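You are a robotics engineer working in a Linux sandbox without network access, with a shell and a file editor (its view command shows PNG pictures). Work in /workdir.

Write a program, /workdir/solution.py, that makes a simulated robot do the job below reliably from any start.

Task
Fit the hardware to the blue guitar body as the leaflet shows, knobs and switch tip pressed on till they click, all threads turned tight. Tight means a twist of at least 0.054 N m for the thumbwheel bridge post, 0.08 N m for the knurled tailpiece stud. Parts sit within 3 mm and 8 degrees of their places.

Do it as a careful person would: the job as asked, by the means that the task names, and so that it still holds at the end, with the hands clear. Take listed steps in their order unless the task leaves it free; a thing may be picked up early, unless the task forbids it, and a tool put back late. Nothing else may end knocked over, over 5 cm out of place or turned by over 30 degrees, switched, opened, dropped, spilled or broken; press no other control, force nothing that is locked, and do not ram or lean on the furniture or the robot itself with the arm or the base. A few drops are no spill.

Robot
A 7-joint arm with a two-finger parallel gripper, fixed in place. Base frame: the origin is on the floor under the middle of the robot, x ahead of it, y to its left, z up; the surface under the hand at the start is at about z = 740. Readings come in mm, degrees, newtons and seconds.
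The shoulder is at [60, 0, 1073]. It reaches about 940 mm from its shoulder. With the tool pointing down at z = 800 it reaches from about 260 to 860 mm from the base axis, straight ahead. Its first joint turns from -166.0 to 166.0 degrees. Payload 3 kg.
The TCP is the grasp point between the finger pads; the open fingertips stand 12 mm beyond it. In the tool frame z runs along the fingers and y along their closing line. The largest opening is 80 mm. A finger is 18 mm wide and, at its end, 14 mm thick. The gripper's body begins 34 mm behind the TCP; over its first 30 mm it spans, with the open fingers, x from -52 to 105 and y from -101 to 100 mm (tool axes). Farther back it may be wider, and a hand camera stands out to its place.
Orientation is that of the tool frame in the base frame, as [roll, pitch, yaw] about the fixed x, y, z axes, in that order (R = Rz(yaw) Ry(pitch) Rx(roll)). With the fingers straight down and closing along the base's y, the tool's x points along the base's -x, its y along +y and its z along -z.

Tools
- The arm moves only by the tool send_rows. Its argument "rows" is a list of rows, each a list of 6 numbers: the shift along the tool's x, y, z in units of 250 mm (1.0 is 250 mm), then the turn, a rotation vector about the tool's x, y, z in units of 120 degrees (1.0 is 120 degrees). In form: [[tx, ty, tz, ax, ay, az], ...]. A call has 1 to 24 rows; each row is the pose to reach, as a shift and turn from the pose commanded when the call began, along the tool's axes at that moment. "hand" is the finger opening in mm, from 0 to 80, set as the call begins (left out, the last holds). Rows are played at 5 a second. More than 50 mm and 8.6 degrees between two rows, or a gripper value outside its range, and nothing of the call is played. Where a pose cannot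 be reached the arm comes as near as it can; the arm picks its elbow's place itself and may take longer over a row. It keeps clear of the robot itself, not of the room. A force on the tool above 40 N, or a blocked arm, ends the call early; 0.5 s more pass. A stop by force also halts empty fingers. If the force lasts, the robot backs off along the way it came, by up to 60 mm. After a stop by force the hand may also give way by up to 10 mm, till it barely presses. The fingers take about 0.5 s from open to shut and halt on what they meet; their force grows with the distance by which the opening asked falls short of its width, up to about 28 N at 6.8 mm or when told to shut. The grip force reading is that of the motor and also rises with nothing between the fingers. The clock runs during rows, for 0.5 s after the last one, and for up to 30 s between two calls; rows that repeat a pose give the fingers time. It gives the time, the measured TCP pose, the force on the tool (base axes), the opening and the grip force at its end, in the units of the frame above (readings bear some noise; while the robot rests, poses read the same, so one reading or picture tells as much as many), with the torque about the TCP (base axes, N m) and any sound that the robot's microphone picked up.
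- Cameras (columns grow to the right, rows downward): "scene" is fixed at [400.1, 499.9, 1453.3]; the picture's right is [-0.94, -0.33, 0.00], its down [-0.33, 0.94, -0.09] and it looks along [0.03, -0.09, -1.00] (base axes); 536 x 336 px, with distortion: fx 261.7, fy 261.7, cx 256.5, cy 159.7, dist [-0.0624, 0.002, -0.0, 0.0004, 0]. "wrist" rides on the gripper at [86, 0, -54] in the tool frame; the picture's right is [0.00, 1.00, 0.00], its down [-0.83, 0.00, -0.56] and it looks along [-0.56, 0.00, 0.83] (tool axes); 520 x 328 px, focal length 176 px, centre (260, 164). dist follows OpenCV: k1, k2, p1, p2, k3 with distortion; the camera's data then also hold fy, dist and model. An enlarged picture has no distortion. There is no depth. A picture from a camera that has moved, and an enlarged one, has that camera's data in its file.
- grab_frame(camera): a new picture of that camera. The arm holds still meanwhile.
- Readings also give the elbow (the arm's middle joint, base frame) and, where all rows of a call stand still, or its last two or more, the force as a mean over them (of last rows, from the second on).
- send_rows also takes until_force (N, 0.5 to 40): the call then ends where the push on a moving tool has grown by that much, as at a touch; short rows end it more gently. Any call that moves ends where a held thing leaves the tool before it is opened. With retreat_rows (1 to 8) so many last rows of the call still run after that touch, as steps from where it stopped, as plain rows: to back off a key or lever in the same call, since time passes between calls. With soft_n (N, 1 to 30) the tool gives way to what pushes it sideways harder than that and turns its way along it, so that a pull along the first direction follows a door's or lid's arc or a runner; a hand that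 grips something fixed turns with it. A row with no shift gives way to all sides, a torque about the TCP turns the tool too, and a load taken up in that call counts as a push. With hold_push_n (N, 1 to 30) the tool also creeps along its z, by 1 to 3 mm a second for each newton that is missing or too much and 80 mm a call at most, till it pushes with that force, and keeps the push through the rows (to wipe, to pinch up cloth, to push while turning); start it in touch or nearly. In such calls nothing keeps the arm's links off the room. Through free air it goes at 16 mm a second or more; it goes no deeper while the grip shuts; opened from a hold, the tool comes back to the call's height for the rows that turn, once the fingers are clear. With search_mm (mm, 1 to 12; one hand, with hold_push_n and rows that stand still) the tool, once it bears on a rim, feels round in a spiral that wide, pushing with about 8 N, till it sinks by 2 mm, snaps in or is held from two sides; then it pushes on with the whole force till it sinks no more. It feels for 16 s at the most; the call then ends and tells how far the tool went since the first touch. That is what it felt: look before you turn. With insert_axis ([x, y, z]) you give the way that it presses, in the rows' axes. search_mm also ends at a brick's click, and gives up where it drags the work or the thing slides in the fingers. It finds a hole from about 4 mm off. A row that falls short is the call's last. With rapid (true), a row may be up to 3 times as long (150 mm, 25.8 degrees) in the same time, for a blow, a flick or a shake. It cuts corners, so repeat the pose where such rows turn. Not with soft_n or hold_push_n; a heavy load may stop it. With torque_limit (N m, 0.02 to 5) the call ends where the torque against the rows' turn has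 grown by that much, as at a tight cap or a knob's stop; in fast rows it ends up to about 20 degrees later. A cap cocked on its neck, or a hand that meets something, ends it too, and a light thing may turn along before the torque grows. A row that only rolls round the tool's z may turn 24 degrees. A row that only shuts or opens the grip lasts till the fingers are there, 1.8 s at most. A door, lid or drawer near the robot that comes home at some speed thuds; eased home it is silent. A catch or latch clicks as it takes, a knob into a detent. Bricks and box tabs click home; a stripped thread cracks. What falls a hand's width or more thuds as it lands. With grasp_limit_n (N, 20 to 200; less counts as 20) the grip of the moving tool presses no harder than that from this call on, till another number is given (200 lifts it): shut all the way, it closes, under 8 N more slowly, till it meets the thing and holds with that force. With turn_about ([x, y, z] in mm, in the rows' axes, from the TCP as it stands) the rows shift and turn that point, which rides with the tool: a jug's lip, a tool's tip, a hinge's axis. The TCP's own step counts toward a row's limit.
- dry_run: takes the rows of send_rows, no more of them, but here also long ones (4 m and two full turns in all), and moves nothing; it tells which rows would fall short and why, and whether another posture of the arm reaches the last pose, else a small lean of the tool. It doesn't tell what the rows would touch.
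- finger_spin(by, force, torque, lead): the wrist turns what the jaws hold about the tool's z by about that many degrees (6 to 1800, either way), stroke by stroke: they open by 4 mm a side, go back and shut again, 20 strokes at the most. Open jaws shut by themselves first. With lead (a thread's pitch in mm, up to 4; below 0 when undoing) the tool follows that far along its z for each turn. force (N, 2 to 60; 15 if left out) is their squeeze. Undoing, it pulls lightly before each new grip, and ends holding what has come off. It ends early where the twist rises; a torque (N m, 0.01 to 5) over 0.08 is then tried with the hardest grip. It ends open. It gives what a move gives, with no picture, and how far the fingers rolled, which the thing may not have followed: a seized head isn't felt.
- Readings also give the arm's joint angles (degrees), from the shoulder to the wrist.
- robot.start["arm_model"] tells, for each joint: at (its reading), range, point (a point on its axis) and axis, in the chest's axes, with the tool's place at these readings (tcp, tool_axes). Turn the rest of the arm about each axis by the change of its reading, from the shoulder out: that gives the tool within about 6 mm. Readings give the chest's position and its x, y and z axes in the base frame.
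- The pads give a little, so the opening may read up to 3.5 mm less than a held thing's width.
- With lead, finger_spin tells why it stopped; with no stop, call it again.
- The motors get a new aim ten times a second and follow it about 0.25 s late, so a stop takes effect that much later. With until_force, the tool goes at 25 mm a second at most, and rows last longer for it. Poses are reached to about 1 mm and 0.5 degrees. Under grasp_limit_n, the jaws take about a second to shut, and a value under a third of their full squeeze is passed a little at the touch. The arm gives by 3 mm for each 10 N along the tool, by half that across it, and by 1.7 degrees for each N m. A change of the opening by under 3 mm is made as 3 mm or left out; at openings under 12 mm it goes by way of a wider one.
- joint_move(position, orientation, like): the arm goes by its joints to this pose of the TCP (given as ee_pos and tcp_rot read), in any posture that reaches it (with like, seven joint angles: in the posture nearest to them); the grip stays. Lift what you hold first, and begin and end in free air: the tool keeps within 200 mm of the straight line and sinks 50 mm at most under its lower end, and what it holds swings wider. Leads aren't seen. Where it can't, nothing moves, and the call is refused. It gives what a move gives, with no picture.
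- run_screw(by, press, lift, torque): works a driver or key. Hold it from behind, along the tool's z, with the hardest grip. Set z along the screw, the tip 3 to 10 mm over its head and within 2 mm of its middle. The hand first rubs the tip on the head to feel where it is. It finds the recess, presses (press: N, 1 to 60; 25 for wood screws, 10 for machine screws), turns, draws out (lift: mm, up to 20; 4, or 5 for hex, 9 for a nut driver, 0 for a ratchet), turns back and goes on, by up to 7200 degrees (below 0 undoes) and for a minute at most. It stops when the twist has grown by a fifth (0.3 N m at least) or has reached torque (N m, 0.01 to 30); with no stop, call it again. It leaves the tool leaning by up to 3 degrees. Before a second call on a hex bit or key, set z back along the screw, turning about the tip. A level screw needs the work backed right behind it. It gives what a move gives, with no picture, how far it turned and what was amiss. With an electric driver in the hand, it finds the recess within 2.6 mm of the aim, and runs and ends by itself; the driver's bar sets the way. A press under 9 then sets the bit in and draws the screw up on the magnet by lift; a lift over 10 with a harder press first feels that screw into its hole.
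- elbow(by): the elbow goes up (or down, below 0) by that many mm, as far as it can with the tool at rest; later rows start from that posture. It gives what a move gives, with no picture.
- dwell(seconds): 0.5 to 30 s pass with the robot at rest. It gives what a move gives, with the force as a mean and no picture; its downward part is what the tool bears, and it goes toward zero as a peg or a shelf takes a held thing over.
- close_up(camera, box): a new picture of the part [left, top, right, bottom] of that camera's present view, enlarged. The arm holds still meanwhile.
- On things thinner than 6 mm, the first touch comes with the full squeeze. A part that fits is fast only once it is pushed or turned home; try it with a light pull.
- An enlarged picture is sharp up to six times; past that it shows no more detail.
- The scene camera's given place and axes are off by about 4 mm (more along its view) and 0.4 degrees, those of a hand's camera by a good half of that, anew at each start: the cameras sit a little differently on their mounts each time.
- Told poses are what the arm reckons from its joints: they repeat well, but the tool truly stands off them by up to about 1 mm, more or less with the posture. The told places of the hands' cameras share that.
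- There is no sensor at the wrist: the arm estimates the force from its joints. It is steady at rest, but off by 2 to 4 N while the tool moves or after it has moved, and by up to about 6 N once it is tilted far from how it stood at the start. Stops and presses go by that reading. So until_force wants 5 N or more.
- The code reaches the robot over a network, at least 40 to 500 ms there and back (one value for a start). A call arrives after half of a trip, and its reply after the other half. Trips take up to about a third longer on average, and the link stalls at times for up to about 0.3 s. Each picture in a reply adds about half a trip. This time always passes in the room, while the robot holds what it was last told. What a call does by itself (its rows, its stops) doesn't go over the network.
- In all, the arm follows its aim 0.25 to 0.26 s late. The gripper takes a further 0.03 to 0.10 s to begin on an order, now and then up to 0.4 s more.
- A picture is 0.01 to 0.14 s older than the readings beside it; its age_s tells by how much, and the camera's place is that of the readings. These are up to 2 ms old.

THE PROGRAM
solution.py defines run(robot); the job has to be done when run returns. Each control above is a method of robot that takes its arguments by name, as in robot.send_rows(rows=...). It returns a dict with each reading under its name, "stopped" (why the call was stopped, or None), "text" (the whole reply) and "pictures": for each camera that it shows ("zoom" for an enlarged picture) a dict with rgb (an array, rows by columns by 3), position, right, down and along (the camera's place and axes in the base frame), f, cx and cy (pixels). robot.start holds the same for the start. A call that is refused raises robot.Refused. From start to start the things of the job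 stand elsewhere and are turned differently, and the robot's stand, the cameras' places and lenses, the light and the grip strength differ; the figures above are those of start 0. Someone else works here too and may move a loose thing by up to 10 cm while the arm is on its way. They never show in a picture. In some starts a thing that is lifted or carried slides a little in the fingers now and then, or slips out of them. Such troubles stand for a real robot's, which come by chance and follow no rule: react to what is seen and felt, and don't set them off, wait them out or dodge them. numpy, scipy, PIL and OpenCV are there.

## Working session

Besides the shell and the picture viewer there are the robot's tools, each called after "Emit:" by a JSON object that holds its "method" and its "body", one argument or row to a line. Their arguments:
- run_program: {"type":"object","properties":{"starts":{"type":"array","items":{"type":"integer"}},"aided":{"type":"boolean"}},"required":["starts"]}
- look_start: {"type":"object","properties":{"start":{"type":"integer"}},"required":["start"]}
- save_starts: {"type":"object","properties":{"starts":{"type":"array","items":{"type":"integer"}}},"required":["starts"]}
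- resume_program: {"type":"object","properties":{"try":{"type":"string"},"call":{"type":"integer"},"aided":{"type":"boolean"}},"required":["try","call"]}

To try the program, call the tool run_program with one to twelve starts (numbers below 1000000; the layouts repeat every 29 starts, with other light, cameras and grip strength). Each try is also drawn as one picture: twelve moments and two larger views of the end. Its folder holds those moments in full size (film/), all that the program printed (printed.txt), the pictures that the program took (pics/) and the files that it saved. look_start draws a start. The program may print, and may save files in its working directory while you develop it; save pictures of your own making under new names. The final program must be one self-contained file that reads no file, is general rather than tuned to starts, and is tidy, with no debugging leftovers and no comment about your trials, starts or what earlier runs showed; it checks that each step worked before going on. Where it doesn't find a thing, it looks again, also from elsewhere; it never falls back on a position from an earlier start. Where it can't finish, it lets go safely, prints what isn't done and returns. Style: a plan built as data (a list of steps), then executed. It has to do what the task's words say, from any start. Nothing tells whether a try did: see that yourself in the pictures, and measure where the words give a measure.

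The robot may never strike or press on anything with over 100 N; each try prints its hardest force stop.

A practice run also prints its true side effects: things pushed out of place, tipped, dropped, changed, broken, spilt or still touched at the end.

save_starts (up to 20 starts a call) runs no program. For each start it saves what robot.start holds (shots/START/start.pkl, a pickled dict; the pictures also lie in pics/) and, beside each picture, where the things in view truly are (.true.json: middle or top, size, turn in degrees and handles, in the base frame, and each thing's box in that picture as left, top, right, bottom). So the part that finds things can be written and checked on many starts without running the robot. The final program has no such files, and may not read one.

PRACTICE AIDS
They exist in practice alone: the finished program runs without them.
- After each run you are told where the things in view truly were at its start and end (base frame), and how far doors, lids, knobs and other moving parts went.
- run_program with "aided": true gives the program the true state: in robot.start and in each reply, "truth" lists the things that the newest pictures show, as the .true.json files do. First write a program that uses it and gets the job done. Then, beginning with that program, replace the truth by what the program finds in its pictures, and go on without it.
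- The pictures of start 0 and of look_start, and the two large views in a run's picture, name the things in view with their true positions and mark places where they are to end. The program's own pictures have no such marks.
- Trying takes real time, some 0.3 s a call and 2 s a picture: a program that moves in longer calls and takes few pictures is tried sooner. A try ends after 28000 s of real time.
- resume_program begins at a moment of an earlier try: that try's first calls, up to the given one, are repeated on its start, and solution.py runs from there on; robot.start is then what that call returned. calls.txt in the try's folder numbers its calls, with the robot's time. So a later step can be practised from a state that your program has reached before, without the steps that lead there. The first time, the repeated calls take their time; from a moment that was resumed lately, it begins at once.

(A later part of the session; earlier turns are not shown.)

```bash
cd /workdir && cat src/80_hands.py
```

```text
# ---------------------------------------------------------------------------
# Taking parts up and putting them down.
# ---------------------------------------------------------------------------

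class Hands:
    """Finds loose parts, takes them up and puts them down."""

    def __init__(self, robot):
        self.arm, self.bench = Arm(robot), Bench()
        self.eyes = Eyes(self.arm, self.bench)
        self.hold, self.whim = None, 0.0
        self.tried, self.last_seen = collections.Counter(), {}

    def planner(self, *without):
        return Planner(self.arm, self.bench, without, self.whim)

    def find(self, kind, near):
        """Picks out a loose part of a kind, and measures how it lies. One at the given point comes first."""
        bench = self.bench
        for _ in range(4):
            if bench.missing(kind) > 0 and (kind.name in self.last_seen or not self.loose(kind)):
                self.eyes.seek(kind, self.last_seen.pop(kind.name, None))
            if not self.loose(kind):
                break
            part = min(self.loose(kind), key=lambda part: (
                np.linalg.norm((part.centre - near)[:2]) > 10, self.tried[part] // 3, tilt_of(part.place)))
            self.tried[part] += 1
            if self.eyes.inspect(part):
                return part
            self.lose(part)
        raise Trouble(f"no {kind.name} can be found")

    def loose(self, kind):
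        return [part for part in self.bench.loose if part.name == kind.name]

    def lose(self, part):
        print(f"The {part.name} is not where it was.")
        self.bench.remove(part)
        self.last_seen[part.name] = part.centre

    def lying_on(self, part):
        """A loose part that would be lifted along with this one, or None."""
        points = apply(part.place, part.shape.at)
        for other in self.neighbours(part, 0):
            covered = (Relief([other], TABLE).under(points) > points[:, 2] + 3).mean()
            if covered > 0.02 and other.centre[2] > part.centre[2]:
                return other
        return None

    def neighbours(self, part, apart):
        """The loose parts that may come within a distance of this one, the nearest first."""
        def distance(other):
            return np.linalg.norm(other.centre - part.centre) - other.shape.radius - part.shape.radius
        others = (other for other in self.bench.loose if other is not part)
        return sorted((other for other in others if distance(other) < apart), key=distance)

    def make_room(self, part, seats):
        """Puts one of a part's neighbours elsewhere: one that lies on it, or one that is in the hand's way."""
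        over = self.lying_on(part)
        others = [over] if over else sorted(
            self.neighbours(part, 100), key=lambda other: self.planner(part, other).grasp(part, seats) is None)
        for other in others:
            if not self.eyes.inspect(other):
                return self.lose(other)
            grasp = None if self.lying_on(other) else self.planner(other).grasp(other)
            if grasp:
                self.pick(other, grasp)
                return self.park(grasp.parking)
        raise Trouble(f"there is no way to grip the {part.name}")

    def pick(self, part, grasp):
        arm, planned = self.arm, part.place
        note("pick", part.name, round(tilt_of(part.place)), "w", grasp.hold.width, grasp.hold.at, grasp.opening, "cost", round(grasp.cost, 1), "tool", grasp.tool[2, :3].round(2), "held", grasp.held.place[:3, 2].round(2), grasp.held.place[:3, 3].round(1), "park", grasp.parking and round(tilt_of(grasp.parking.place)))
        arm.travel(pose(APPROACH * grasp.away) @ grasp.tool, grasp.joints, self.bench.airspace())
        arm.grip(grasp.opening)
        if not self.eyes.glance(part):
            raise Trouble(f"the {part.name} does not show under the fingers")
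        tool = part.place @ inverse(planned) @ grasp.tool
        arm.slide(pose(32 * grasp.away) @ tool, 15)
        for force in (6, 8):
            if not arm.feel(pose(-2 * grasp.grounded * grasp.away) @ tool, 2.5, force) or arm.off(tool) < 2.5:
                break
        else:
            raise Trouble(f"the fingers met something on their way to the {part.name}")
        offset = (inverse(arm.tool) @ tool)[:3, 3] * (1, 0, 1)
        self.close_on(part, pose(offset) @ grasp.held.place, grasp.hold, 5 if grasp.parking else 2.5)
        if arm.feel(shift(z=30) @ arm.tool, 4, 14):
            self.release()
            raise Trouble(f"the {part.name} is stuck")

    def close_on(self, part, place, hold, slack=2.5):
        """Shuts the fingers on a part at a place in the tool's frame. Askew, it may be wider by the slack."""
        self.arm.grip(0)
        if not max(hold.width - 4, 1) < self.arm.width < hold.width + slack:
            raise Trouble(f"the fingers did not get a proper hold of the {part.name}")
        self.bench.remove(part)
        self.arm.held, self.hold = Thing(part.shape, place, part.name), hold

    def roll_over(self, part, tool, joints, ahead):
        """Sets the shut fingertips on a long part, and draws them along so that it rolls onto its next side."""
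        arm = self.arm
        note("roll", part.name, part.place[2, :3].round(2))
        arm.travel(shift(z=30) @ tool, joints, self.bench.airspace())
        arm.grip(0)
        arm.feel(shift(z=-3) @ tool, 2)
        note("touch", round(arm.tool[2, 3] - tool[2, 3], 1))
        arm.follow([pose(distance * ahead - 2 * Z) @ arm.tool for distance in range(0, 24, 2)])
        part.place = pose(12 * ahead) @ part.place
        self.rise()
        arm.grip(80)

    def park(self, station):
        """Puts the held part down."""
        arm = self.arm
        arm.travel(shift(z=25) @ station.place @ inverse(arm.held.place), station.joints, self.bench.airspace())
        self.eyes.check_grip()
        tool = station.place @ inverse(arm.held.place)
        arm.slide(shift(z=8) @ tool, 10)
        arm.feel(shift(z=-5) @ tool, 1.5)
        self.release()

    def let_go(self):
        """Opens the fingers, and gives the part that they held."""
        part, self.arm.held = self.arm.load, None
        self.bench.loose.append(part)
        self.arm.grip(release_opening(self.hold.width))
        return part

    def release(self):
        part = self.let_go()
        self.rise()
        return part

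    def rise(self, height=40):
        return self.arm.feel(shift(z=height) @ self.arm.tool, 5, 12)

    def come_clear(self, on_the_spot=False):
        """Gets the hand empty and up, from wherever a step was broken off."""
        arm = self.arm
        if not arm.held:
            arm.grip(arm.width + 6)
        stuck = arm.tool[2, 3] < TABLE + 130 and self.rise()
        if arm.held and not stuck:
            station = None if on_the_spot else self.resting_place()
            if station:
                return self.park(station)
            arm.feel(shift(z=TABLE - arm.tool[2, 3]) @ arm.tool, 3)
        if arm.held:
            self.release()

    def resting_place(self):
        """A place near by where the held part can be put down without turning it far, or None."""
        arm, planner = self.arm, self.planner()
        pitch = np.degrees(np.arctan2(arm.held.place[0, 2], -arm.held.place[2, 2]))
        tilts = {sign * rest for rest in KINDS[arm.held.name].rests for sign in (1, -1)}
        for tilt in sorted(tilts, key=lambda tilt: abs((pitch - tilt + 170) % 360 - 180))[:3]:
            station = planner.parking(arm.held, self.hold, tilt, arm.tool[:3, 3])
            if station:
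                return station
        return None
```

```bash
cd /workdir && cat src/70_grasp.py
```

```text
# ---------------------------------------------------------------------------
# Choosing a grip, and a place to let go.
# ---------------------------------------------------------------------------

# From roomy to cramped: the play between each finger and the part, the margin to other things, and the cost.
ROOMINESS = ((7, 6, 0), (7, 4, 0.4), (4.5, 4, 0.9), (4.5, 2, 1.6), (2.5, 2, 2.6), (2.5, 1, 3.8))
PITCHES, ROLLS = np.arange(-180, 180, 7.5), (0, 10, -10, 20, -20, 30, -30)
APPROACH = 45
PAD_REACH = np.array([6.5, np.inf, 10.8])


def release_opening(width):
    return min(max(width + 6, 12), 80)


def gripped(hold, spin, pitch, roll=0.0):
    """The tool's pose in the frame of a part that it holds."""
    return shift(*hold.at) @ turn(Y, -hold.rolled) @ upright(spin, pitch) @ turn(X, roll) @ shift(z=-hold.depth)


@dataclass(eq=False)
class Station:
    """Where a held part is to be let go, with the arm's posture there."""

    place: np.ndarray
    joints: np.ndarray
    cost: float


@dataclass(eq=False)
class Grasp:
    """Where the fingers close on a part, and where they put it down if this grip does not suit its seat."""

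    tool: np.ndarray
    held: Thing
    hold: Hold
    opening: float
    away: np.ndarray
    grounded: bool
    cost: float
    joints: np.ndarray = None
    parking: Station = None


class Planner:
    """Plans round everything on the bench but the given things. With whim, it also tries second-best ways."""

    def __init__(self, arm, bench, without=(), whim=0.0):
        self.arm, self.bench, self.relief = arm, bench, bench.relief(without)
        self.whim, self.chance = whim, np.random.default_rng(int(arm.reading["t"]))

    def candidates(self, kind, place, to_seat):
        """Grips on a part with what they are for (a tilt to put it down at, or None for its seat), cheapest first."""
        found = []
        for hold in kind.holds:
            angles = np.array(list(itertools.product(hold.spins, PITCHES, ROLLS)))
            spin, pitch, roll = angles.T
            axes = Rotation.from_euler("xyz", np.c_[180 + roll, -pitch, spin], degrees=True).as_matrix()
            axes = (place @ turn(Y, -hold.rolled))[:3, :3] @ axes
            side, down = np.degrees(np.arcsin(np.clip(-axes[:, 2, 1:], -1, 1))).T
            side, lean = np.abs(side), 90 - down
            cost = hold.cost + np.abs(roll) / 8 + lean / 45 + side / 15 + self.whim * self.chance.random(len(angles))
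            suits_seat = (-16 < pitch) & (pitch < 53) & to_seat & hold.final
            purposes = [(None, 0.06 * np.abs(pitch) + 0.5 * (pitch != 0), suits_seat)]
            for tilt in {sign * rest for rest in kind.rests for sign in (1, -1)} - {-180}:
                over = (pitch - tilt + 180) % 360 - 180
                effort = 4 + abs(tilt) / 18 + np.abs(over) / 90 + np.maximum(over - 45, -over - 30).clip(0) / 12
                turnable = (spin % 180 == 0) | kind.round | (tilt == 0)
                purposes.append((tilt, effort, (-46 < over) & (over < 76) & turnable))
            for tilt, effort, allowed in purposes:
                found += [(cost[k] + effort[k], hold, tuple(angles[k]), tilt)
                          for k in np.flatnonzero(allowed & (lean < 76) & (side < 35))]
        return sorted(found, key=lambda candidate: candidate[0])

    def grasp(self, part, seats=()):
        """The best grip on a part, or None. Without seats, the part is only to be put out of the way."""
        kind, place = KINDS[part.name], part.place
        if kind.round:
            place = pose(place[:3, 3]) @ turn(Z, heading(place[:3, 2])) @ turn(Y, tilt_of(place))
        afloat = self.relief.gap(apply(place, kind.shape.at))
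        afloat = afloat if abs(afloat) < 2.5 else 0.0
        ground = np.clip(afloat / 2, -0.7, 0.7)
        place = shift(z=ground - afloat) @ place

        @functools.cache
        def closing(hold, angles):
            return self.closing(Thing(kind.shape, place, kind.name), hold, *angles, ground)

        @functools.cache
        def posture(grasp):
            return self.posture(grasp.tool, grasp.away)

        @functools.cache
        def ending(hold, spin, pitch, lift, tilt):
            held = Thing(kind.shape, inverse(gripped(hold, spin, pitch) @ shift(lift[0], 0, lift[1])), kind.name)
            if tilt is None:
                return self.seating(held, hold.width, seats, 3.8)
            return self.parking(held, hold, tilt, part.centre, on_guitar=bool(len(seats)))

        best, lowest, deadline = None, np.inf, time.process_time() + 25
        for cost, hold, angles, tilt in self.candidates(kind, place, bool(len(seats))):
            if cost > lowest - 0.3 or time.process_time() > deadline - 20 * (best is not None):
                break
            grasp = closing(hold, angles)
            if grasp is None or cost + grasp.cost > lowest:
                continue
            joints = posture(grasp)
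            if joints is None:
                continue
            lift = tuple(np.round((0, hold.depth) - apply(grasp.held.place, hold.at)[::2]))
            station = ending(hold, 0 if kind.round else angles[0], angles[1], lift, tilt)
            total = cost + grasp.cost + self.effort(joints) + (station.cost if station else np.inf)
            if total < lowest:
                best, lowest = grasp, total
                best.joints, best.parking = joints, None if tilt is None else station
        return best

    def closing(self, part, hold, spin, pitch, roll, ground):
        """The grasp for one way of gripping a part, drawn back as far as its surroundings ask, or None."""
        tool = part.place @ gripped(hold, spin, pitch, roll)
        up = unit(tool[2, :3] * (1, 0, 1))
        away = tool[:3, :3] @ up
        path = np.array([pose(distance * away) @ tool for distance in (0, 8, 20, APPROACH)])
        contact = hold.depth * Z
        most = min((PAD_REACH + np.sign(up) * contact)[::2] / np.maximum(np.abs(up[::2]), 1e-6))
        most -= hold.width / 2 * abs(np.sin(np.radians(roll)))
        hand = (self.relief.gap(apply_each(path, HAND_POINTS), 5).min() - ground) / away[2]
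        if hand + most < 1.5:
            return None
        options = []
        for play, margin, cost in ROOMINESS:
            opening = min(max(hold.width + 2 * play, 12), 80)
            gap = min(self.relief.gap(apply_each(path, finger_points(opening)), margin).min(),
                      self.relief.gap(apply(tool, finger_points(hold.width))))
            need = max((1.4 + ground - gap) / away[2], 3 - hand, min(most, 0))
            lift = min(need, most)
            cost += 0.3 * abs(need) + 2 * (need - lift) + max(12 - hand - lift, 0) / 6
            if need < most + 2.2:
                options.append((cost, opening, lift, need - lift))
        for cost, opening, lift, short in sorted(options):
            grip = gripped(hold, 0 if KINDS[part.name].round else spin, pitch) @ pose(lift * up)
            held = Thing(part.shape, inverse(grip), part.name)
            points = apply(inverse(tool) @ part.place, part.shape.at) - lift * up
            if not in_fingers_way(apply(held.place, part.shape.at), opening, hold.width) and not any(
                    in_fingers_way(points - distance * up, opening, opening - 2) for distance in (0, 5, 10, 20)):
                return Grasp(pose(lift * away) @ tool, held, hold, opening, away, short > 0.8, cost)
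        return None

    def rolling(self, part):
        """For a long part on its side, with room to roll upright: the shut fingers' pose on it, their posture, and
        the way to draw them. Else None.
        """
        roll = np.degrees(np.arctan2(-part.place[2, 0], part.place[2, 2]))
        if abs(roll) < 75 or not any(hold.rolled for hold in KINDS[part.name].holds):
            return None
        ahead, points = np.sign(roll) * unit(np.cross(Z, part.place[:3, 1])), apply(part.place, part.shape.at)
        bottom, top = points[:, 2].min(), points[:, 2].max()
        if max(self.relief.under(points + distance * ahead, 3).max() for distance in (0, 10, 20)) > bottom + 2.5:
            return None
        at = part.centre + (((points - part.centre) @ ahead).max() + 4) * ahead + (top + 12 - part.centre[2]) * Z
        options = []
        for yaw in (0, 180):
            tool = pose(at) @ upright(heading(ahead) + yaw)
            path = np.array([pose(distance * ahead) @ tool for distance in (0, 10, 20, 30)])
            joints = self.posture(tool)
            if joints is not None and min(self.relief.gap(apply_each(path, points), 5).min()
                                          for points in (HAND_POINTS, finger_points(0))) > 8:
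                options.append((tool, joints, ahead))
        return min(options, key=lambda option: self.effort(option[1]), default=None)

    def posture(self, tool, away=Z):
        """A posture for a tool pose from which the arm can also draw back, or None."""
        joints = self.arm.posture(tool, self.relief, at_a_pinch=True)
        usable = joints is not None and self.arm.kinematics.solve(pose(APPROACH * away) @ tool, joints) is not None
        return joints if usable else None

    def effort(self, joints):
        kinematics = self.arm.kinematics
        room = np.minimum(joints - kinematics.low, kinematics.high - joints).min()
        contortion = abs(joints[2]) / 40 + max(abs(joints[4]) - 30, 0) / 60
        return abs(joints[6] - self.arm.joints[6]) / 600 + max(15 - room, 0) / 20 + contortion

    def roomy(self, held, width, places, costs, margin, slack):
        """Those of the places, the cheap ones first, at which the hand has room to let go of a part."""
        order = np.argsort(costs + self.whim * self.chance.random(len(costs)))
        for chunk in np.array_split(order, len(order) // 300 + 1):
            tools = places[chunk] @ inverse(held.place)
            for points in (HAND_POINTS[::15], HAND_POINTS):
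                hand = self.relief.gap(apply_each(tools, points), 5)
                chunk, tools, hand = (values[hand > 4 - slack] for values in (chunk, tools, hand))
            points = apply_each(tools, finger_points(release_opening(width)))
            tips, round_about = self.relief.gap(points, margin), self.relief.gap(points, 5)
            short = np.maximum(0.5 - tips, 4 - hand).clip(0)
            hemmed_in = (tips.clip(max=1) - round_about).clip(0, 2)
            totals = costs[chunk] + short / 2 + (12 - hand).clip(0) / 6 + hemmed_in / 4
            yield from [(places[chunk[k]], totals[k]) for k in np.argsort(totals) if short[k] <= slack][:24]

    def stations(self, held, places, tries):
        """Those of the first few places (with their costs) that the arm can bring a held part to."""
        for place, cost in itertools.islice(places, tries):
            joints = self.posture(place @ inverse(held.place))
            if joints is not None:
                yield Station(place, joints, cost + self.effort(joints))

    def seating(self, held, width, seats, slack, wrist=None):
        """The best way round for a held part on its seat, or None; wrist is a wish for the last joint's angle."""
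        places = self.roomy(held, width, np.array(seats), np.zeros(len(seats)), 1, slack + self.whim)
        return min(self.stations(held, places, 24), default=None,
                   key=lambda station: station.cost + (0 if wrist is None else abs(station.joints[6] - wrist) / 120))

    @functools.lru_cache(maxsize=1)
    def spots(self, radius):
        """Free, level spots for a part: on the mat and on the bare top of the guitar, and how crowded each is."""
        bench, relief = self.bench, self.relief
        half = bench.mat.shape.solids[0].points.max(0)
        spots = apply(bench.mat.place, lattice((half[0] - 45, half[1] - 45, 0), 10.0))
        spots[:, 2] = relief.under(spots)
        x, y, z = apply(inverse(bench.guitar), spots).T
        bare = (np.abs(z) < 0.5) & ((np.abs(y) > 55 + radius) | (x < -115 - radius))
        rim = relief.under(spots[:, None] + level(circle(radius + 3, sides=12), 0)).min(1)
        free = np.maximum(relief.under(spots, radius + 8) - spots[:, 2], spots[:, 2] - rim) < 0.5
        spots = spots[free & (bare | (spots[:, 2] < TABLE + 10))]
        return spots, (relief.under(spots, radius + 35) - spots[:, 2]).clip(0, 15) / 15

    def parking(self, held, hold, tilt, near, on_guitar=True):
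        """A place to put a held part down at a tilt, from which it can be taken up in a better grip, or None."""
        shape, lying = held.shape, turn(Y, hold.rolled)
        lying = turn(Y, tilt) @ turn(Z, -heading(apply(lying, held.place[1, :3])) - 90) @ lying @ pose(-shape.centre)
        lying = shift(z=-apply(lying, shape.corners)[:, 2].min()) @ lying
        spots, crowding = self.spots(int(shape.radius))
        raised = spots[:, 2] > TABLE + 20
        costs = (crowding + np.linalg.norm(spots - near, axis=1) / 600 + 3 * raised * bool(hold.rolled)
                 + (np.abs(np.linalg.norm(spots[:, :2], axis=1) - 580) - 120).clip(0) / 100)
        chosen = [*np.flatnonzero(~raised)[np.argsort(costs[~raised])[:600:4]], *np.flatnonzero(raised & on_guitar)]
        attitudes = np.array([turn(Z, yaw) @ lying for yaw in range(0, 360, 15)])
        places = np.array([pose(spot) for spot in spots[chosen]])[:, None] @ attitudes
        places = self.roomy(held, hold.width, places.reshape(-1, 4, 4), costs[chosen].repeat(len(attitudes)), 4, 2)

        def handy(place):
            axis = place[:3, 2] if tilt % 180 else place[:3, :3] @ held.place[0, :3]
            again = pose(apply(place, shape.centre)) @ upright(heading(axis), -30 if tilt else 0) @ shift(z=-6)
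            return self.relief.gap(apply(again, HAND_POINTS), 8) > 4 and self.posture(again) is not None

        stations = self.stations(held, (option for option in itertools.islice(places, 200) if handy(option[0])), 40)
        return min(itertools.islice(stations, 8), default=None, key=lambda station: station.cost)
```

```bash
cd /workdir && cat src/85_fitting.py src/90_plan.py
```

```text
# ---------------------------------------------------------------------------
# Fitting parts to the guitar.
# ---------------------------------------------------------------------------

@dataclass
class Thread:
    """A part's thread, and how the fingers turn it. Heights are the TCP's over the guitar's top."""

    pitch: float
    tight: float
    running: Hold
    running_height: float
    knurl: float
    knurl_height: float


@dataclass(eq=False)
class Step:
    """A part's way to its seat. The heights are those of its underside as it meets the seat and when it is home."""

    part: str
    seat: tuple
    method: str
    meets: float
    home: float
    thread: Thread = None
    around: str = None


STROKE, STROKE_START = 280, -190


class Fitter(Hands):
    """Carries out the steps of the plan. A step names its method: lay, screw, hook or press."""

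    def __init__(self, robot):
        super().__init__(robot)
        self.seated, self.done = {}, set()

    def carry_out(self, step):
        """Fits one part, and checks that it sits as it should."""
        self.arm.clicked = False
        part = getattr(self, step.method)(step, self.seated.get(step) or self.fetch(step))
        if not self.verify(step, part):
            raise Trouble(f"the {step.part} does not sit as it should")
        self.count_in(step, part)
        self.done.add(step)

    def count_in(self, step, part):
        """Notes that a part is on its seat and moves with the guitar."""
        self.bench.remove(part)
        self.bench.fitted.append(part)
        self.seated[step] = part

    def check_again(self, step):
        """Looks at a fitted part again, and counts it as loose if it has come off its seat."""
        part = self.seated[step]
        if not self.verify(step, part):
            self.done.remove(step)
            self.bench.remove(self.seated.pop(step))
            self.bench.loose.append(part)

    def seats(self, step, height):
        """The part's places at a height over its seat, for all the ways round in which it fits (guitar's frame)."""
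        place = shift(*step.seat, height)
        for part in self.bench.fitted:
            if part.name == step.around:
                inner = inverse(self.bench.guitar) @ part.place
                place = shift(*inner[:2, 3], height) @ turn(Z, heading(inner[:3, 0]))
        return np.array([place @ turn(Z, yaw) for yaw in KINDS[step.part].yaws])

    def loose_seats(self, step):
        """The places at which the grip that brought a part has to be able to let go of it (base frame)."""
        return self.bench.guitar @ self.seats(step, step.meets - 3.5 if step.thread else step.home)

    def error(self, step, part):
        """How far a part is beside its seat, over it, and turned from it."""
        place, seats = inverse(self.bench.guitar) @ part.place, self.seats(step, step.home)
        angle = tilt_of(place) if KINDS[step.part].round else min(
            np.linalg.norm(rotation_vector(inverse(seat) @ place)) for seat in seats)
        return np.linalg.norm(place[:2, 3] - step.seat), place[2, 3] - step.home, angle

    def sits(self, step, part):
        beside, over, angle = self.error(step, part)
        return beside < 2.5 and -2.2 < over < 2.8 and angle < 6

    def verify(self, step, part):
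        """Looks at a part on its seat, from further sides if need be, and tells whether it sits well."""
        place = inverse(self.bench.guitar) @ part.place
        seat = max(self.seats(step, step.home), key=lambda seat: seat[:3, 0] @ place[:3, 0])
        for turned in (0, 90, 120):
            part.place = self.bench.guitar @ seat
            if self.eyes.confirm(part, turned) and self.sits(step, part):
                part.place = shift(z=-self.error(step, part)[1]) @ part.place
                return True
        return False

    def fetch(self, step):
        """Takes a part in a grip that suits its seat. Gives it instead if it already stands on that seat."""
        kind = KINDS[step.part]
        for _ in range(8):
            part, seats = self.find(kind, apply(self.bench.guitar, (*step.seat, 0))), self.loose_seats(step)
            beside, _, angle = self.error(step, part)
            if beside < 2.5 and angle < 10 and step.method in ("screw", "press") or self.sits(step, part):
                return part
            planner, free = self.planner(part), not self.lying_on(part)
            if free and (rolling := planner.rolling(part)):
                self.roll_over(part, *rolling)
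            elif free and (grasp := planner.grasp(part, seats)):
                self.pick(part, grasp)
                if grasp.parking is None:
                    return None
                self.park(grasp.parking)
            else:
                self.make_room(part, seats)
        raise Trouble(f"the {step.part} could not be got into a good grip")

    def over(self, seat, height):
        """The tool pose that has the held part at a height over a seat."""
        return self.bench.guitar @ shift(z=height - seat[2, 3]) @ seat @ inverse(self.arm.held.place)

    @property
    def height(self):
        return (inverse(self.bench.guitar) @ self.arm.load.place)[2, 3]

    def present(self, step):
        """Holds the part over its seat, measures the two, and gives the seat turned as the part will sit."""
        arm, bench = self.arm, self.bench
        wrist = STROKE_START if step.thread and tilt_of(arm.held.place) > 176 else None
        station = self.planner().seating(arm.held, self.hold.width, self.loose_seats(step), 6.5, wrist)
        if station is None:
            raise Trouble(f"the hand has no room at the seat of the {step.part}")
        seat, relief, views = inverse(bench.guitar) @ station.place, bench.airspace(), []
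        reach = np.ptp(arm.held.shape.corners, axis=0)[:2] / 2 + 28
        marks, high = apply(bench.guitar, box((*step.seat, 8), *reach, 8)), self.over(seat, max(40, step.meets + 25))
        for offset in ((0, 60, 0), (0, 60, 30), (60, 0, 10), (-60, 0, 10), (0, 0, 60)):
            aside = pose(apply(turn(Z, heading(high[:3, 1])), np.multiply(offset, (1, -1, 1)))) @ high
            joints = arm.kinematics.solve(aside, station.joints)
            if joints is not None and np.abs(joints - station.joints).max() < 30 and arm.clear(relief, joints, 5):
                arm.travel(aside, joints, relief)
                views.append(arm.picture(marks))
                arm.slide(high, 20)
                break
        else:
            arm.travel(high, station.joints, relief)
        arm.slide(self.over(seat, step.meets + 14), 15)
        self.eyes.check_grip()
        self.eyes.register([*views, arm.picture(marks)], seat[:3, 3], step.around)
        return seat

    def lower(self, seat, meets, depth, forces=(6, 9)):
        """Lowers the held part onto a seat till it bears, or the fingertips do."""
        arm = self.arm
        arm.feel(self.over(seat, meets + 4), 4, 9)
        for force in forces:
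            touched = arm.feel(self.over(seat, depth - 4), 1.5, force)
            tips = apply(inverse(self.bench.guitar) @ arm.tool, finger_points(12))[:, 2].min()
            if not touched or self.height < depth + 1.5 or tips < 1.5:
                break
        note("lowered", (inverse(self.bench.guitar @ seat) @ self.arm.load.place)[:2, 3].round(1), round(self.height, 1))

    def feel_round(self):
        """Lets the held part search for its hole."""
        down = [float(value) for value in -self.arm.tool[2, :3]]
        self.arm.call("send_rows", rows=[[0.0] * 6] * 4, hold_push_n=9, search_mm=3.5, insert_axis=down)
        note("searched", round(self.height, 1))

    def lay(self, step, part):
        """Lays a part into or over its seat."""
        if part:
            return part
        for attempt in range(3):
            seat = self.present(step)
            self.lower(seat, step.meets, step.home)
            if attempt and self.height > step.home + 4:
                self.feel_round()
            if self.height < step.home + 4:
                return self.release()
            self.rise(30)
        raise Trouble(f"the {step.part} does not go onto its seat")

    def hook(self, step, part):
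        """Sets a part down behind its studs, takes it up just a little, and slides it onto them."""
        if part:
            return part
        arm = self.arm
        for _ in range(2):
            seat = self.present(step)
            behind = shift(-20, 0, -seat[2, 3]) @ seat
            arm.slide(self.over(behind, step.meets + 10), 10)
            self.lower(behind, 2, 0)
            part = self.let_go()
            x, y, _ = (inverse(self.bench.guitar) @ part.place)[:3, 3]
            self.close_on(part, inverse(arm.tool) @ self.bench.guitar @ shift(x, y), self.hold)
            for lift in (3.0, 3.6, 2.4, 4.2):
                arm.slide(self.over(behind, lift), 3)
                target = self.over(shift(0.5) @ seat, lift)
                for force in (6, 8):
                    if not arm.feel(target, 1.5, force) or arm.off(target) < 2:
                        return self.release()
                note("hook short", arm.off(target))
            arm.slide(self.over(behind, lift), 4)
            self.rise(30)
        raise Trouble(f"the {step.part} does not slide onto its studs")

    def press(self, step, part):
        """Puts a part on its shaft and presses it on till it clicks."""
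        arm = self.arm
        for _ in range(3 * (part is None)):
            seat = self.present(step)
            self.lower(seat, step.meets, step.home, (6, 11))
            if self.height > step.meets - 3:
                self.feel_round()
            if self.height < step.meets - 3:
                if not arm.clicked:
                    arm.feel(shift(z=step.home - self.height - 9) @ arm.tool, 1, 22)
                note("pressed", round(self.height, 1), arm.clicked)
                part = self.release()
                break
            self.rise(30)
        if part is None:
            raise Trouble(f"the {step.part} does not go onto its shaft")
        if not arm.clicked:
            self.press_from_above(step, part)
        if arm.clicked:
            self.count_in(step, part)
        return part

    def press_from_above(self, step, part):
        arm, top = self.arm, part.shape.corners[:, 2].max() + 12
        self.come_over(step, step.meets + top + 5, 0)
        for force in (24, 32):
            if not arm.clicked:
                lowest = self.bench.guitar[2, 3] + step.home + top - 14
                arm.feel(shift(z=lowest - arm.tool[2, 3]) @ arm.tool, 1.2, force)
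                note("top pressed", round(arm.tool[2, 3] - self.bench.guitar[2, 3] - top, 1), arm.clicked)
                self.rise(8)
        self.rise()

    def come_over(self, step, height, opening, yaws=range(0, 360, 15), wrist=None):
        """Brings the empty, upright tool to a height over a seat, and gives its pose in the guitar's frame."""
        arm, relief, options = self.arm, self.bench.airspace(), []
        for yaw in yaws:
            tool = shift(*step.seat, height) @ upright(yaw)
            joints = arm.posture(self.bench.guitar @ tool, relief, at_a_pinch=True)
            if joints is not None:
                options.append((abs(joints[6] - (arm.joints[6] if wrist is None else wrist)), tool, joints))
        if not options:
            raise Unreachable(f"the arm cannot get over the {step.part}")
        _, tool, joints = min(options, key=lambda option: option[0])
        arm.travel(self.bench.guitar @ tool, joints, relief)
        arm.grip(opening)
        return tool

    def reach_down(self, step, height, opening, **wishes):
        """Lowers the open fingers round a part on its seat, and gives the tool's pose there."""
        tool = self.bench.guitar @ shift(z=-28) @ self.come_over(step, height + 28, opening, **wishes)
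        for force in (7, 9):
            if not self.arm.feel(tool, 2.5, force) or self.arm.off(tool) < 2.5:
                return tool
        raise Trouble(f"the fingers met something on their way to the {step.part}")

    def screw(self, step, part):
        """Starts a threaded part in its bushing, runs it down and turns it tight."""
        if step not in self.seated:
            part = self.start_thread(step, part)
            self.count_in(step, part)
        for _ in range(3):
            self.run_down(step, max(self.error(step, part)[1], 0) + 1.7)
            part.place = self.bench.guitar @ shift(*step.seat, step.home)
            if self.tighten(step, part):
                return part
        raise Trouble(f"the {step.part} does not come tight")

    def start_thread(self, step, part):
        """Turns a part into its bushing till the thread holds it. A slanting grip is changed for an upright one."""
        arm, hold = self.arm, step.thread.running
        for attempt in range(4):
            if part is None:
                self.lower(self.present(step), step.meets, step.meets - 4.5, (6, 7))
                if attempt:
                    self.feel_round()
                if (angle_between(arm.tool[:3, 2], -Z) > 4 or abs(arm.joints[6] - STROKE_START) > 25
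                        or self.hold.width != hold.width):
                    part = self.release()
            if part:
                bottom = np.clip(self.error(step, part)[1] + step.home, step.home, step.meets)
                height = max(bottom + hold.at[2] + hold.depth, step.thread.running_height)
                self.reach_down(step, height, hold.width + 12, wrist=STROKE_START)
                self.close_on(part, inverse(arm.tool) @ self.bench.guitar @ shift(*step.seat, bottom), hold)
            if self.thread_takes():
                return self.release()
            part = None
            self.rise(30)
        raise Trouble(f"the thread of the {step.part} does not take")

    def thread_takes(self):
        """Turns the held part under a light push, and tries it with a light pull."""
        arm = self.arm
        arm.call("send_rows", rows=[[0.0] * 6] * 6, hold_push_n=4.5)
        for _ in range(2):
            arm.roll(STROKE / 2, 0)
        before = arm.tool[2, 3]
        arm.call("send_rows", rows=[[0.0, 0.0, -step / 250, 0.0, 0.0, 0.0] for step in (2.0, 4.0)])
        rise = arm.tool[2, 3] - before
        note("pull", round(rise, 1), arm.reading["contact_force"])
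        arm.call("send_rows", rows=[[0.0, 0.0, 3.0 / 250, 0.0, 0.0, 0.0]])
        return rise < 1.3

    def run_down(self, step, travel):
        """Spins a started part down by so many mm, or till the fingers slip on it."""
        arm, thread = self.arm, step.thread
        opening = max(thread.running.width + 8, 12)
        tool = self.reach_down(step, thread.running_height, opening, wrist=STROKE_START)
        for stroke in range(int(np.ceil(travel / (thread.pitch * STROKE / 360)))):
            if stroke:
                arm.roll(-STROKE, opening, 22)
            if arm.off(tool) > 0.7:
                arm.slide(tool)
            arm.roll(STROKE, 0, 15)
            note("stroke", apply(inverse(self.bench.guitar), arm.tool[:3, 3]).round(1), arm.reading["contact_force"], arm.width)
            if abs(arm.width - thread.running.width) > 3:
                raise Trouble(f"the fingers missed the {step.part}")
        arm.grip(opening)
        self.rise(25)

    def roomiest(self, step, part, height, opening):
        """The yaws at which the open fingers have the most room to roll 20 degrees each way round a seated part."""
        relief, yaws = self.bench.relief([part]), np.arange(0, 360, 5)
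        tools = np.array([self.bench.guitar @ shift(*step.seat, height) @ upright(yaw) for yaw in yaws])
        points = apply_each(tools, finger_points(opening))
        crowding = ndimage.maximum_filter1d(sum(relief.gap(points, margin) < 0 for margin in range(6)), 9, mode="wrap")
        return yaws[crowding == crowding.min()]

    def tighten(self, step, part):
        """Turns a part by its knurl till the fingers slip, and tells whether the twist has reached its measure."""
        arm, thread = self.arm, step.thread
        opening = thread.knurl + 6
        yaws = self.roomiest(step, part, thread.knurl_height, opening) + 20
        tool = self.reach_down(step, thread.knurl_height, opening, yaws=yaws, wrist=-65)
        for _ in range(2):
            arm.roll(40, 0)
            if abs(arm.width - thread.knurl) > 3:
                raise Trouble(f"the fingers missed the {step.part}")
            arm.roll(-40, opening)
        arm.roll(10, opening)
        stopped = arm.call("finger_spin", by=20, force=60, torque=1.15 * thread.tight, lead=thread.pitch)["stopped"]
        note("twist", stopped, arm.reading.get("fingers rolled"))
        arm.slide(tool, 5, hand=opening)
        arm.roll(40, 0)
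        arm.grip(opening)
        self.rise(30)
        return "twist" in str(stopped)


# ---------------------------------------------------------------------------
# The plan, in the leaflet's order.
# ---------------------------------------------------------------------------

STUD_THREAD = Thread(pitch=1.25, tight=0.08, running=STUD_HOLDS[0], running_height=18.5, knurl=14.8, knurl_height=15.5)
POST_THREAD = Thread(pitch=0.8, tight=0.054, running=POST_HOLDS[0], running_height=23.3, knurl=16.7, knurl_height=13.8)

PLAN = [
    Step("black humbucker", BRIDGE_CAVITY, "lay", meets=0, home=-18),
    Step("cream humbucker", NECK_CAVITY, "lay", meets=0, home=-18),
    Step("ring", BRIDGE_CAVITY, "lay", meets=9.5, home=0, around="black humbucker"),
    Step("ring", NECK_CAVITY, "lay", meets=9.5, home=0, around="cream humbucker"),
    *[Step("stud", seat, "screw", meets=0, home=-8.7, thread=STUD_THREAD) for seat in STUD_BUSHINGS],
    *[Step("post", seat, "screw", meets=0, home=-7, thread=POST_THREAD) for seat in POST_BUSHINGS],
    Step("bridge", (-48.5, 0), "lay", meets=17, home=5),
    Step("tailpiece", (-95.5, 0), "hook", meets=15, home=1.6),
    *[Step("gold knob", seat, "press", meets=12, home=1.7) for seat in VOLUME_SHAFTS],
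    *[Step("black knob", seat, "press", meets=12, home=1.7) for seat in TONE_SHAFTS],
    Step("washer", SWITCH, "lay", meets=18, home=0),
    Step("tip", SWITCH, "press", meets=18, home=9.5),
]
EASILY_SHIFTED = "ring", "bridge", "tailpiece"
ATTEMPTS = 7
MISHAPS = Trouble, ArithmeticError, LookupError, ValueError, cv2.error


def recover(fitter, trouble, attempt):
    """Frees the hand after a mishap and, if mishaps go on, looks at everything afresh."""
    for effort in range(4):
        print(f"Trouble: {trouble}.")
        if isinstance(trouble, Dropped):
            fitter.lose(trouble.part)
        try:
            fitter.come_clear(on_the_spot=effort > 1)
            return fitter.eyes.start_afresh() if attempt in (2, 4) else fitter.eyes.measure_guitar()
        except MISHAPS as further:
            trouble = further


def achieve(fitter, step):
    """Carries out a step, trying again after mishaps, and tells whether it is done."""
    for attempt in range(ATTEMPTS):
        fitter.whim = 0.7 * attempt
        try:
            fitter.carry_out(step)
            return True
        except MISHAPS as trouble:
            recover(fitter, trouble, attempt)
    return False


def recheck(fitter, step):
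    """Fits a part again if later work has shifted it."""
    with contextlib.suppress(*MISHAPS):
        fitter.check_again(step)
    return step in fitter.done or achieve(fitter, step)


def run(robot):
    fitter = Fitter(robot)
    try:
        fitter.eyes.get_bearings()
        if all(achieve(fitter, step) for step in PLAN):
            all(recheck(fitter, step) for step in PLAN if step.part in EASILY_SHIFTED)
    except MISHAPS as trouble:
        print(f"Trouble: {trouble}.")
    with contextlib.suppress(*MISHAPS):
        if fitter.arm.held:
            fitter.come_clear(on_the_spot=True)
        fitter.rise(80)
    undone = [step.part for step in PLAN if step not in fitter.done]
    print(f"Not done: {', '.join(undone)}." if undone else "All the hardware is fitted.")
```

```bash
cd /workdir && cat src/25_kinds.py src/20_models.py; cat dev/exp7.py
```

```text
def leanings(*tilts):
    """Attitudes of a round part: for each tilt, a group with that tilt in all directions."""
    return [[turn(Z, yaw) @ turn(Y, tilt)
             for yaw in np.linspace(0, 360, int(14 * np.sin(np.radians(tilt))) + 1, endpoint=False)] for tilt in tilts]


def headings(*rolls, symmetric=True):
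    """Attitudes of a long part: for each roll about its long axis, groups with the yaws of half a turn."""
    return [[turn(Z, first + yaw) @ turn(Y, roll) for yaw in range(0, 180, 6)]
            for roll in rolls for first in ((0,) if symmetric and roll % 180 == 0 else (0, 180))]


ROUND = leanings(0, 25, 49, 70, 90, 120, 150, 180)


@dataclass(eq=False)
class Hold:
    """A way to grip a part: a point of it that lies between the pads, so far beyond the TCP.

    The spins are the ways round that the hand may stand. A final hold also suits the part's seat. A rolled one is for
    a long part that lies on its side or on its back.
    """

    at: tuple
    width: float
    depth: float
    spins: tuple = tuple(range(0, 360, 15))
    cost: float = 0.0
    final: bool = True
    rolled: float = 0.0


def crosswise(height, width, depth, offsets, steady=40):
    """Holds across a long part, at and beside its middle. Those within the steady distance are final."""
    return [Hold((0, y, height), width, depth, (90, 270), abs(y) / 20, abs(y) <= steady)
            for y in sorted({0, *offsets, *np.negative(offsets)})]


def edgewise(width, depth, offsets, up):
    """Holds on the top and the underside of a long part that lies on either side, so far up from its middle."""
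    return [Hold((-side * up, y, width / 2), width, depth, (90, 270), abs(y) / 20, False, side * 90)
            for side in (1, -1) for y in sorted({*offsets, *np.negative(offsets)})]


BRIDGE_HOLDS = [*crosswise(6.5, 14, 9.5, (10, 20, 29), 10), *edgewise(12.6, 7.5, (0, 10, 20), 0),
                *edgewise(9, 3, (40,), 4.5)]
TAILPIECE_HOLDS = [*crosswise(5, 17.7, 9.5, (5, 10, 20), 5), *edgewise(12, 5, (0, 10, 20), 2)]
HUMBUCKER_HOLDS = [*crosswise(24, 37.5, 7.5, (9, 18)),
                   Hold((0, 0, 24), 69.5, 7.5, (0, 180), cost=1), Hold((0, 0, 13), 69.5, 3, (0, 180), cost=2)]
RING_HOLDS = [*crosswise(4, 49, 9.8, (12, 24, 34)),
              *[Hold((x, 0, 4), 4.5, 9.8, (90, 270), cost=1) for x in (-22.25, 22.25)],
              *[Hold((0, y, 4), 9.3, 9.8, (0, 180), cost=1) for y in (-40.85, 40.85)]]
KNOB_HOLDS = [Hold((0, 0, 7), 24.8, 7.5), Hold((0, 0, 10), 24.8, 7.5, cost=0.5)]
STUD_HOLDS = [Hold((0, 0, 20.4), 14.8, 3.6), Hold((0, 0, 20.4), 14.8, 7.5, cost=0.3),
              Hold((0, 0, 15), 14.8, 3.6, cost=0.6)]
POST_HOLDS = [Hold((0, 0, 18), 4, 7.5), Hold((0, 0, 20.5), 4, 7.5, cost=0.5), Hold((0, 0, 20.5), 4, 9, cost=0.9),
              Hold((0, 0, 10), 16.7, 6.5, cost=1.5)]


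@dataclass(eq=False)
class Kind:
    """A sort of part: how it looks, how it may lie, how it is held and at which tilts it can be let go."""

    name: str
    count: int
    shape: Shape
    attitudes: list
    holds: list
    rests: tuple = (0,)

    @property
    def round(self):
        return self.attitudes is ROUND

    @property
    def yaws(self):
        """The ways round in which it fits."""
        return range(0, 360, 15) if self.round else (0,) if self.name == "tailpiece" else (0, 180)

    def area(self):
        """About how many square mm it covers."""
        spots = lattice((55, 55, 0), 1.0)
        return float(self.shape.hides(spots - 9 * Z, np.array([3000, 0, 9000])).sum())

    def length(self):
        """About how many mm of its edges show."""
        return self.shape.length[self.shape.visible_edges(np.array([60, 0, 150]))].sum()


KINDS = {kind.name: kind for kind in [
    Kind("cream humbucker", 1, humbucker("cream"), headings(0, 20, 180, 90), HUMBUCKER_HOLDS, (0, 30, 90, 112)),
    Kind("black humbucker", 1, humbucker("black"), headings(0, 20, 180, 90), HUMBUCKER_HOLDS, (0, 30, 90, 112)),
    Kind("ring", 2, pickup_ring(), headings(0), RING_HOLDS),
    Kind("tailpiece", 1, tailpiece(), headings(0, 180, 270, 90, symmetric=False), TAILPIECE_HOLDS),
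    Kind("bridge", 1, bridge(), headings(0, 30, 180, 90), BRIDGE_HOLDS),
    Kind("washer", 1, switch_washer(), ROUND, [Hold((0, 0, 0.8), 33.8, 9.7)]),
    Kind("gold knob", 2, knob("amber"), ROUND, KNOB_HOLDS, (0, 22, 90, 180)),
    Kind("black knob", 2, knob("black"), ROUND, KNOB_HOLDS, (0, 22, 90, 180)),
    Kind("stud", 2, tailpiece_stud(), ROUND, STUD_HOLDS, (0, 90, 120, 180)),
    Kind("post", 2, bridge_post(), ROUND, POST_HOLDS, (49, 62, 120)),
    Kind("tip", 1, switch_tip(), ROUND, [Hold((0, 0, 9), 10, 6), Hold((0, 0, 12), 10, 7.5, cost=0.5)], (0, 90)),
]}
BATCHES = [list(group) for _, group in itertools.groupby(KINDS.values(), lambda kind: (kind.round, kind.area > 400))]


# ---------------------------------------------------------------------------
# What the things look like. A part's frame has z up and its origin under its middle.
# ---------------------------------------------------------------------------

def humbucker(colour):
    solids = [(slab(rectangle(38, 70, 2), 0, 10), "chrome"), (slab(rectangle(37.5, 69.5, 5), 10, 25.5), "black")]
    solids += [(slab(rectangle(18.8, 69.6, 9.39, x=x), 25.5, 27.3), colour) for x in (-9.5, 9.5)]
    poles = [(level(circle(2.2, x, 10.2 * k - 25.5), 27.6), Z, "chrome") for x in (-9.5, 9.5) for k in range(6)]
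    return Shape(solids, poles)


def pickup_ring():
    rim = rectangle(49, 91, 2.5)
    solids = []
    for side in (1, -1):
        end = np.vstack([rim[rim[:, 1] * side > 0], [[24.5, 36.2 * side], [-24.5, 36.2 * side]]])
        solids += [(slab(end, 0, 7), "cream"), (slab(rectangle(4.5, 72.4, x=22.25 * side), 0, 7), "cream")]
    return Shape(solids)


def bridge_post():
    return Shape([(lathe((1.6, 0), (2.4, 2), (2.4, 8)), "chrome"), (lathe((8.35, 8), (8.35, 12)), "chrome"),
                  (lathe((2, 12), (2, 23), (1.05, 24.1)), "chrome")])


def tailpiece_stud():
    return Shape([(lathe((3.05, 0), (3.95, 2.5), (3.95, 9)), "gold"), (lathe((7.3, 9), (7.3, 10.3)), "gold"),
                  (lathe((3.6, 10.3), (3.6, 17.4)), "gold"), (lathe((7.4, 17.4), (7.4, 23.4)), "gold")])


def bridge():
    saddles = [(np.vstack([level(rectangle(8.6, 8, y=y), 9), level(rectangle(0.6, 8, y=y), 12.6)]), "chrome")
               for y in 10.35 * np.arange(6) - 25.9]
    holes = [(level(circle(2.5, 0, y), 9), Z, None) for y in (-37, 37)]
    return Shape([(slab(rectangle(14, 88, 6.99), 0, 9), "chrome"), *saddles], holes)


def tailpiece():
    """The slots open towards +x."""
    bar = np.vstack([slab(rectangle(17.7, 63.4), 0, 8), level(rectangle(16.6, 63), 10), level(rectangle(14, 62), 11.4),
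                     level(rectangle(10, 60), 12)])
    hook = ([(-8.9, 31.7), (8.9, 31.7), (8.9, 35.3), (5.7, 36.8), (-8.9, 36.8)],
            [(-8.9, 36.8), (-4.6, 36.8), (-4.6, 45.1), (-8.9, 45.1)],
            [(-8.9, 45.1), (5.7, 45.1), (8.9, 46.6), (8.9, 50.5), (-6.2, 50.5), (-8.9, 47.5)])
    hooks = [slab(np.array(piece) * (1, side), 0, 5.3) for piece in hook for side in (1, -1)]
    return Shape([(points, "gold") for points in (bar, *hooks)])


def knob(colour):
    return Shape([(lathe((12.4, 0), (12.4, 13), (11.7, 14)), colour)], [(level(circle(8.1), 14.2), Z, "chrome")])


def switch_washer():
    return Shape([(lathe((16.9, 0), (16.9, 1.6)), "cream")], [(level(circle(6.3), 1.6), Z, None)])


def switch_tip():
    return Shape([(lathe((4.9, 0), (5.05, 13), (4.05, 16.1), (0.5, 17)), "orange")])


@functools.lru_cache(maxsize=64)
def fingers(opening):
    """Both fingers in the tool's frame."""
    def bar(*sections):
        return np.array([(side * half, y + opening / 2, z) for half, inner, outer, z in sections
                         for side in (1, -1) for y in (inner, outer)])
    pieces = [(bar((6.2, 0.01, 8.6, 12), (8.7, 0.01, 8.55, 9.9), (8.8, 0.01, 8, -5.3)), "black"),
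              (bar((6.2, 8.62, 13.3, 12), (8.7, 8.57, 13.35, 9.9), (8.8, 8.02, 13.4, -5.3)), "chrome"),
              (bar((8.6, 6.95, 14.6, -5.32), (10.7, 16.25, 24, -22.5)), "chrome"),
              (bar((10.7, 16.25, 24, -22.52), (10.7, 16.25, 24.2, -34)), "chrome")]
    return Shape([(points * (1, side, 1), material) for points, material in pieces for side in (1, -1)])


# The guitar's frame lies in its top face, with x towards the neck.
BRIDGE_CAVITY, NECK_CAVITY = (-6.5, 0), (88.5, 0)
POST_BUSHINGS, STUD_BUSHINGS = ((-48.5, 37), (-48.5, -37)), ((-96.5, 41), (-96.5, -41))
VOLUME_SHAFTS, TONE_SHAFTS = ((-46.5, -82), (-68.6, -126)), ((-118.5, -82), (-140.6, -122))
SWITCH = (138.5, 92)


def guitar_top():
    markings = [(level(rectangle(40, 72, x=x), 0), Z, None) for x, _ in (BRIDGE_CAVITY, NECK_CAVITY)]
    for bushings, radii in ((POST_BUSHINGS, (2.45, 5.0)), (STUD_BUSHINGS, (3.9, 6.6))):
        markings += [(level(circle(radius, *at), 0.1), Z, None) for at in bushings for radius in radii]
    solids = []
    for x, y in VOLUME_SHAFTS + TONE_SHAFTS:
        solids += [(slab(circle(6.7, x, y, 6), 0, 2), "chrome"),
                   (lathe((2.8, 2), (2.8, 11.2), (2, 12), x=x, y=y), "gold")]
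    x, y = SWITCH
    solids += [(lathe((5.9, 0), (5.9, 3.5), (4.85, 5), x=x, y=y), "chrome"),
               (lathe((1.95, 5), (1.95, 17), (1.2, 18), x=x, y=y), "chrome")]
    return Shape(solids, markings)


GUITAR_OUTLINE = np.array([
    (-216, 5), (-213, 50), (-207, 80), (-197, 104), (-180, 128), (-155, 146), (-130, 154), (-105, 156), (-80, 153),
    (-50, 142), (-20, 127), (10, 114), (35, 105), (50, 103), (65, 106), (100, 116), (130, 122), (160, 125), (185, 121),
    (205, 112), (215, 101), (216, 91), (210, 84), (185, 75), (168, 65), (161, 52), (167, 38), (168, 29), (143, 29),
    (119, 29), (119, -29), (136, -29), (152, -29), (141, -44), (137, -54), (141, -63), (155, -75), (175, -84),
    (184, -93), (181, -104), (170, -113), (150, -119), (130, -121), (107, -119), (80, -112), (55, -107), (40, -106),
    (25, -110), (5, -122), (-20, -137), (-50, -148), (-80, -155), (-105, -157), (-130, -154), (-155, -144),
    (-180, -123), (-197, -96), (-208, -65), (-214, -30)], float)
GUITAR_HEIGHT = 44


def guitar_body():
    contour = GUITAR_OUTLINE.astype(np.float32)
    triangles = [corners for corners in GUITAR_OUTLINE[Delaunay(GUITAR_OUTLINE).simplices]
                 if cv2.pointPolygonTest(contour, tuple(corners.mean(0)), True) > 0.01]
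    solids = [(slab(corners, -GUITAR_HEIGHT, 0), "blue") for corners in triangles]
    solids.append((slab(rectangle(73, 58, x=155.5), -GUITAR_HEIGHT, -16), "bare wood"))
    markings = [(level(rectangle(40, 72, x=x), 0), Z, "bare wood") for x, _ in (BRIDGE_CAVITY, NECK_CAVITY)]
    for a, b in zip(GUITAR_OUTLINE, np.roll(GUITAR_OUTLINE, 1, 0)):
        inward = 2.5 * unit(b - a) @ [[0, 1], [-1, 0]]
        markings.append((level(np.array([a, b, b + inward, a + inward]), 0), Z, "cream"))
    return Shape(solids, markings, spacing=4.1)


def bridge_board():
    holes = [(level(circle(radius, x, -20), 17), Z, "black")
             for x, radius in ((-51, 2.7), (-17, 2.7), (17, 4.3), (51, 4.3))]
    return Shape([(slab(rectangle(150, 280, 8), 0, 9), "walnut"), (slab(rectangle(135, 26, y=-20), 9, 17), "maple"),
                  (slab(rectangle(100, 30, y=70), 9, 17), "walnut")], holes, spacing=2.9)


def pickup_board():
    return Shape([(slab(rectangle(150, 280, 8), 0, 9), "walnut"), (lathe((10, 9), (10, 17), x=-30, y=-108), "walnut"),
                  (lathe((6, 17), (6, 21), x=-30, y=-108), "maple"),
                  (lathe((1.7, 9), (1.7, 19), x=35, y=-108), "maple")], spacing=2.9)


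def mat(width, depth):
    """With the strips of table top on both sides of it, where a part may also get to."""
    strips = [(level(rectangle(110, depth, x=side * (width / 2 + 55)), 0), Z, material)
              for side in (1, -1) for material in ("mat", "table")]
    return Shape([(slab(rectangle(width, depth), -1, 0), "mat")], strips, spacing=50)


def leaflet():
    """Its frame is under the middle of its lower edge, and it leans back on its stand towards +y."""
    corners = [(x, y, z) for x in (-212, 212) for y, z in ((0, 2), (150, 260), (153, 260), (190, 0))]
    return Shape([(np.array(corners, float), "paper")], spacing=4.1)


def _roll(p): return np.degrees(np.arctan2(-p.place[2,0],p.place[2,2]))
def _drag(F,p,sign,back,mode):
    arm=F.arm; ahead=sign*unit(np.cross(Z,p.place[:3,1])); pts=apply(p.place,p.shape.at); top=pts[:,2].max()
    up=pts[pts[:,2]>top-(1.5 if abs(_roll(p))<110 else 7.5)]
    at=p.centre+(((up-p.centre)@ahead).max()+6.2-back)*ahead+(top+12-p.centre[2])*Z
    P=F.planner(p); o=[(t,P.posture(t)) for t in (pose(at)@upright(heading(ahead)+y) for y in (0,180))]; tool,q=min([x for x in o if x[1] is not None],key=lambda x:P.effort(x[1]))
    arm.travel(shift(z=30)@tool,q,F.bench.airspace()); arm.grip(0); arm.feel(shift(z=-9)@tool,2); z=arm.tool[2,3]-tool[2,3]
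    if mode=='push': arm.follow([pose(d*ahead)@arm.tool for d in np.linspace(0,22,24)],hold_push_n=5)
    else: arm.follow([pose(d*ahead-(2+min(mode*d,6))*Z)@arm.tool for d in np.linspace(0,22,16)])
    z2=arm.tool[2,3]-tool[2,3]; before=_roll(p); c=p.centre.copy(); p.place=pose(12*ahead)@p.place; F.rise(); arm.grip(80)
    ok=F.eyes.inspect(p); note('TRIAL',round(before),sign,back,mode,'z',round(z,1),round(z2,1),'->',round(_roll(p)),'moved',round((p.centre-c)@ahead),ok)
def _run(robot):
    F=Fitter(robot); F.eyes.get_bearings(); arm,b=F.arm,F.bench
    for s in PLAN[:4]: achieve(F,s)
    p=[p for p in b.loose if p.name in('bridge','tailpiece') and tilt_of(p.place)>65][0]; name=p.name
    F.eyes.inspect(p); g=F.planner(p).grasp(p); F.pick(p,g); F.park(g.parking); p=F.loose(KINDS[name])[0]; F.eyes.inspect(p); home=p.centre.copy()
    V=itertools.cycle([(2,'push'),(4,'push'),(7,'push'),(2,0.6),(4,0.4),(7,0.3),(10,'push')])
    for k in range(16):
        r=_roll(p); toward=np.sign((home-p.centre)@np.cross(Z,p.place[:3,1])) or 1
        if abs(r)<60: break
        if abs(r)<110: _drag(F,p,-np.sign(r),2.2,0.1)
        else: _drag(F,p,np.sign(r) if abs(r)<170 else toward,*next(V))
        if np.linalg.norm(p.centre-home)>45: note('wandered'); break
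    F.fetch([s for s in PLAN if s.part==name][0]); note('FETCHED'); F.come_clear()
```

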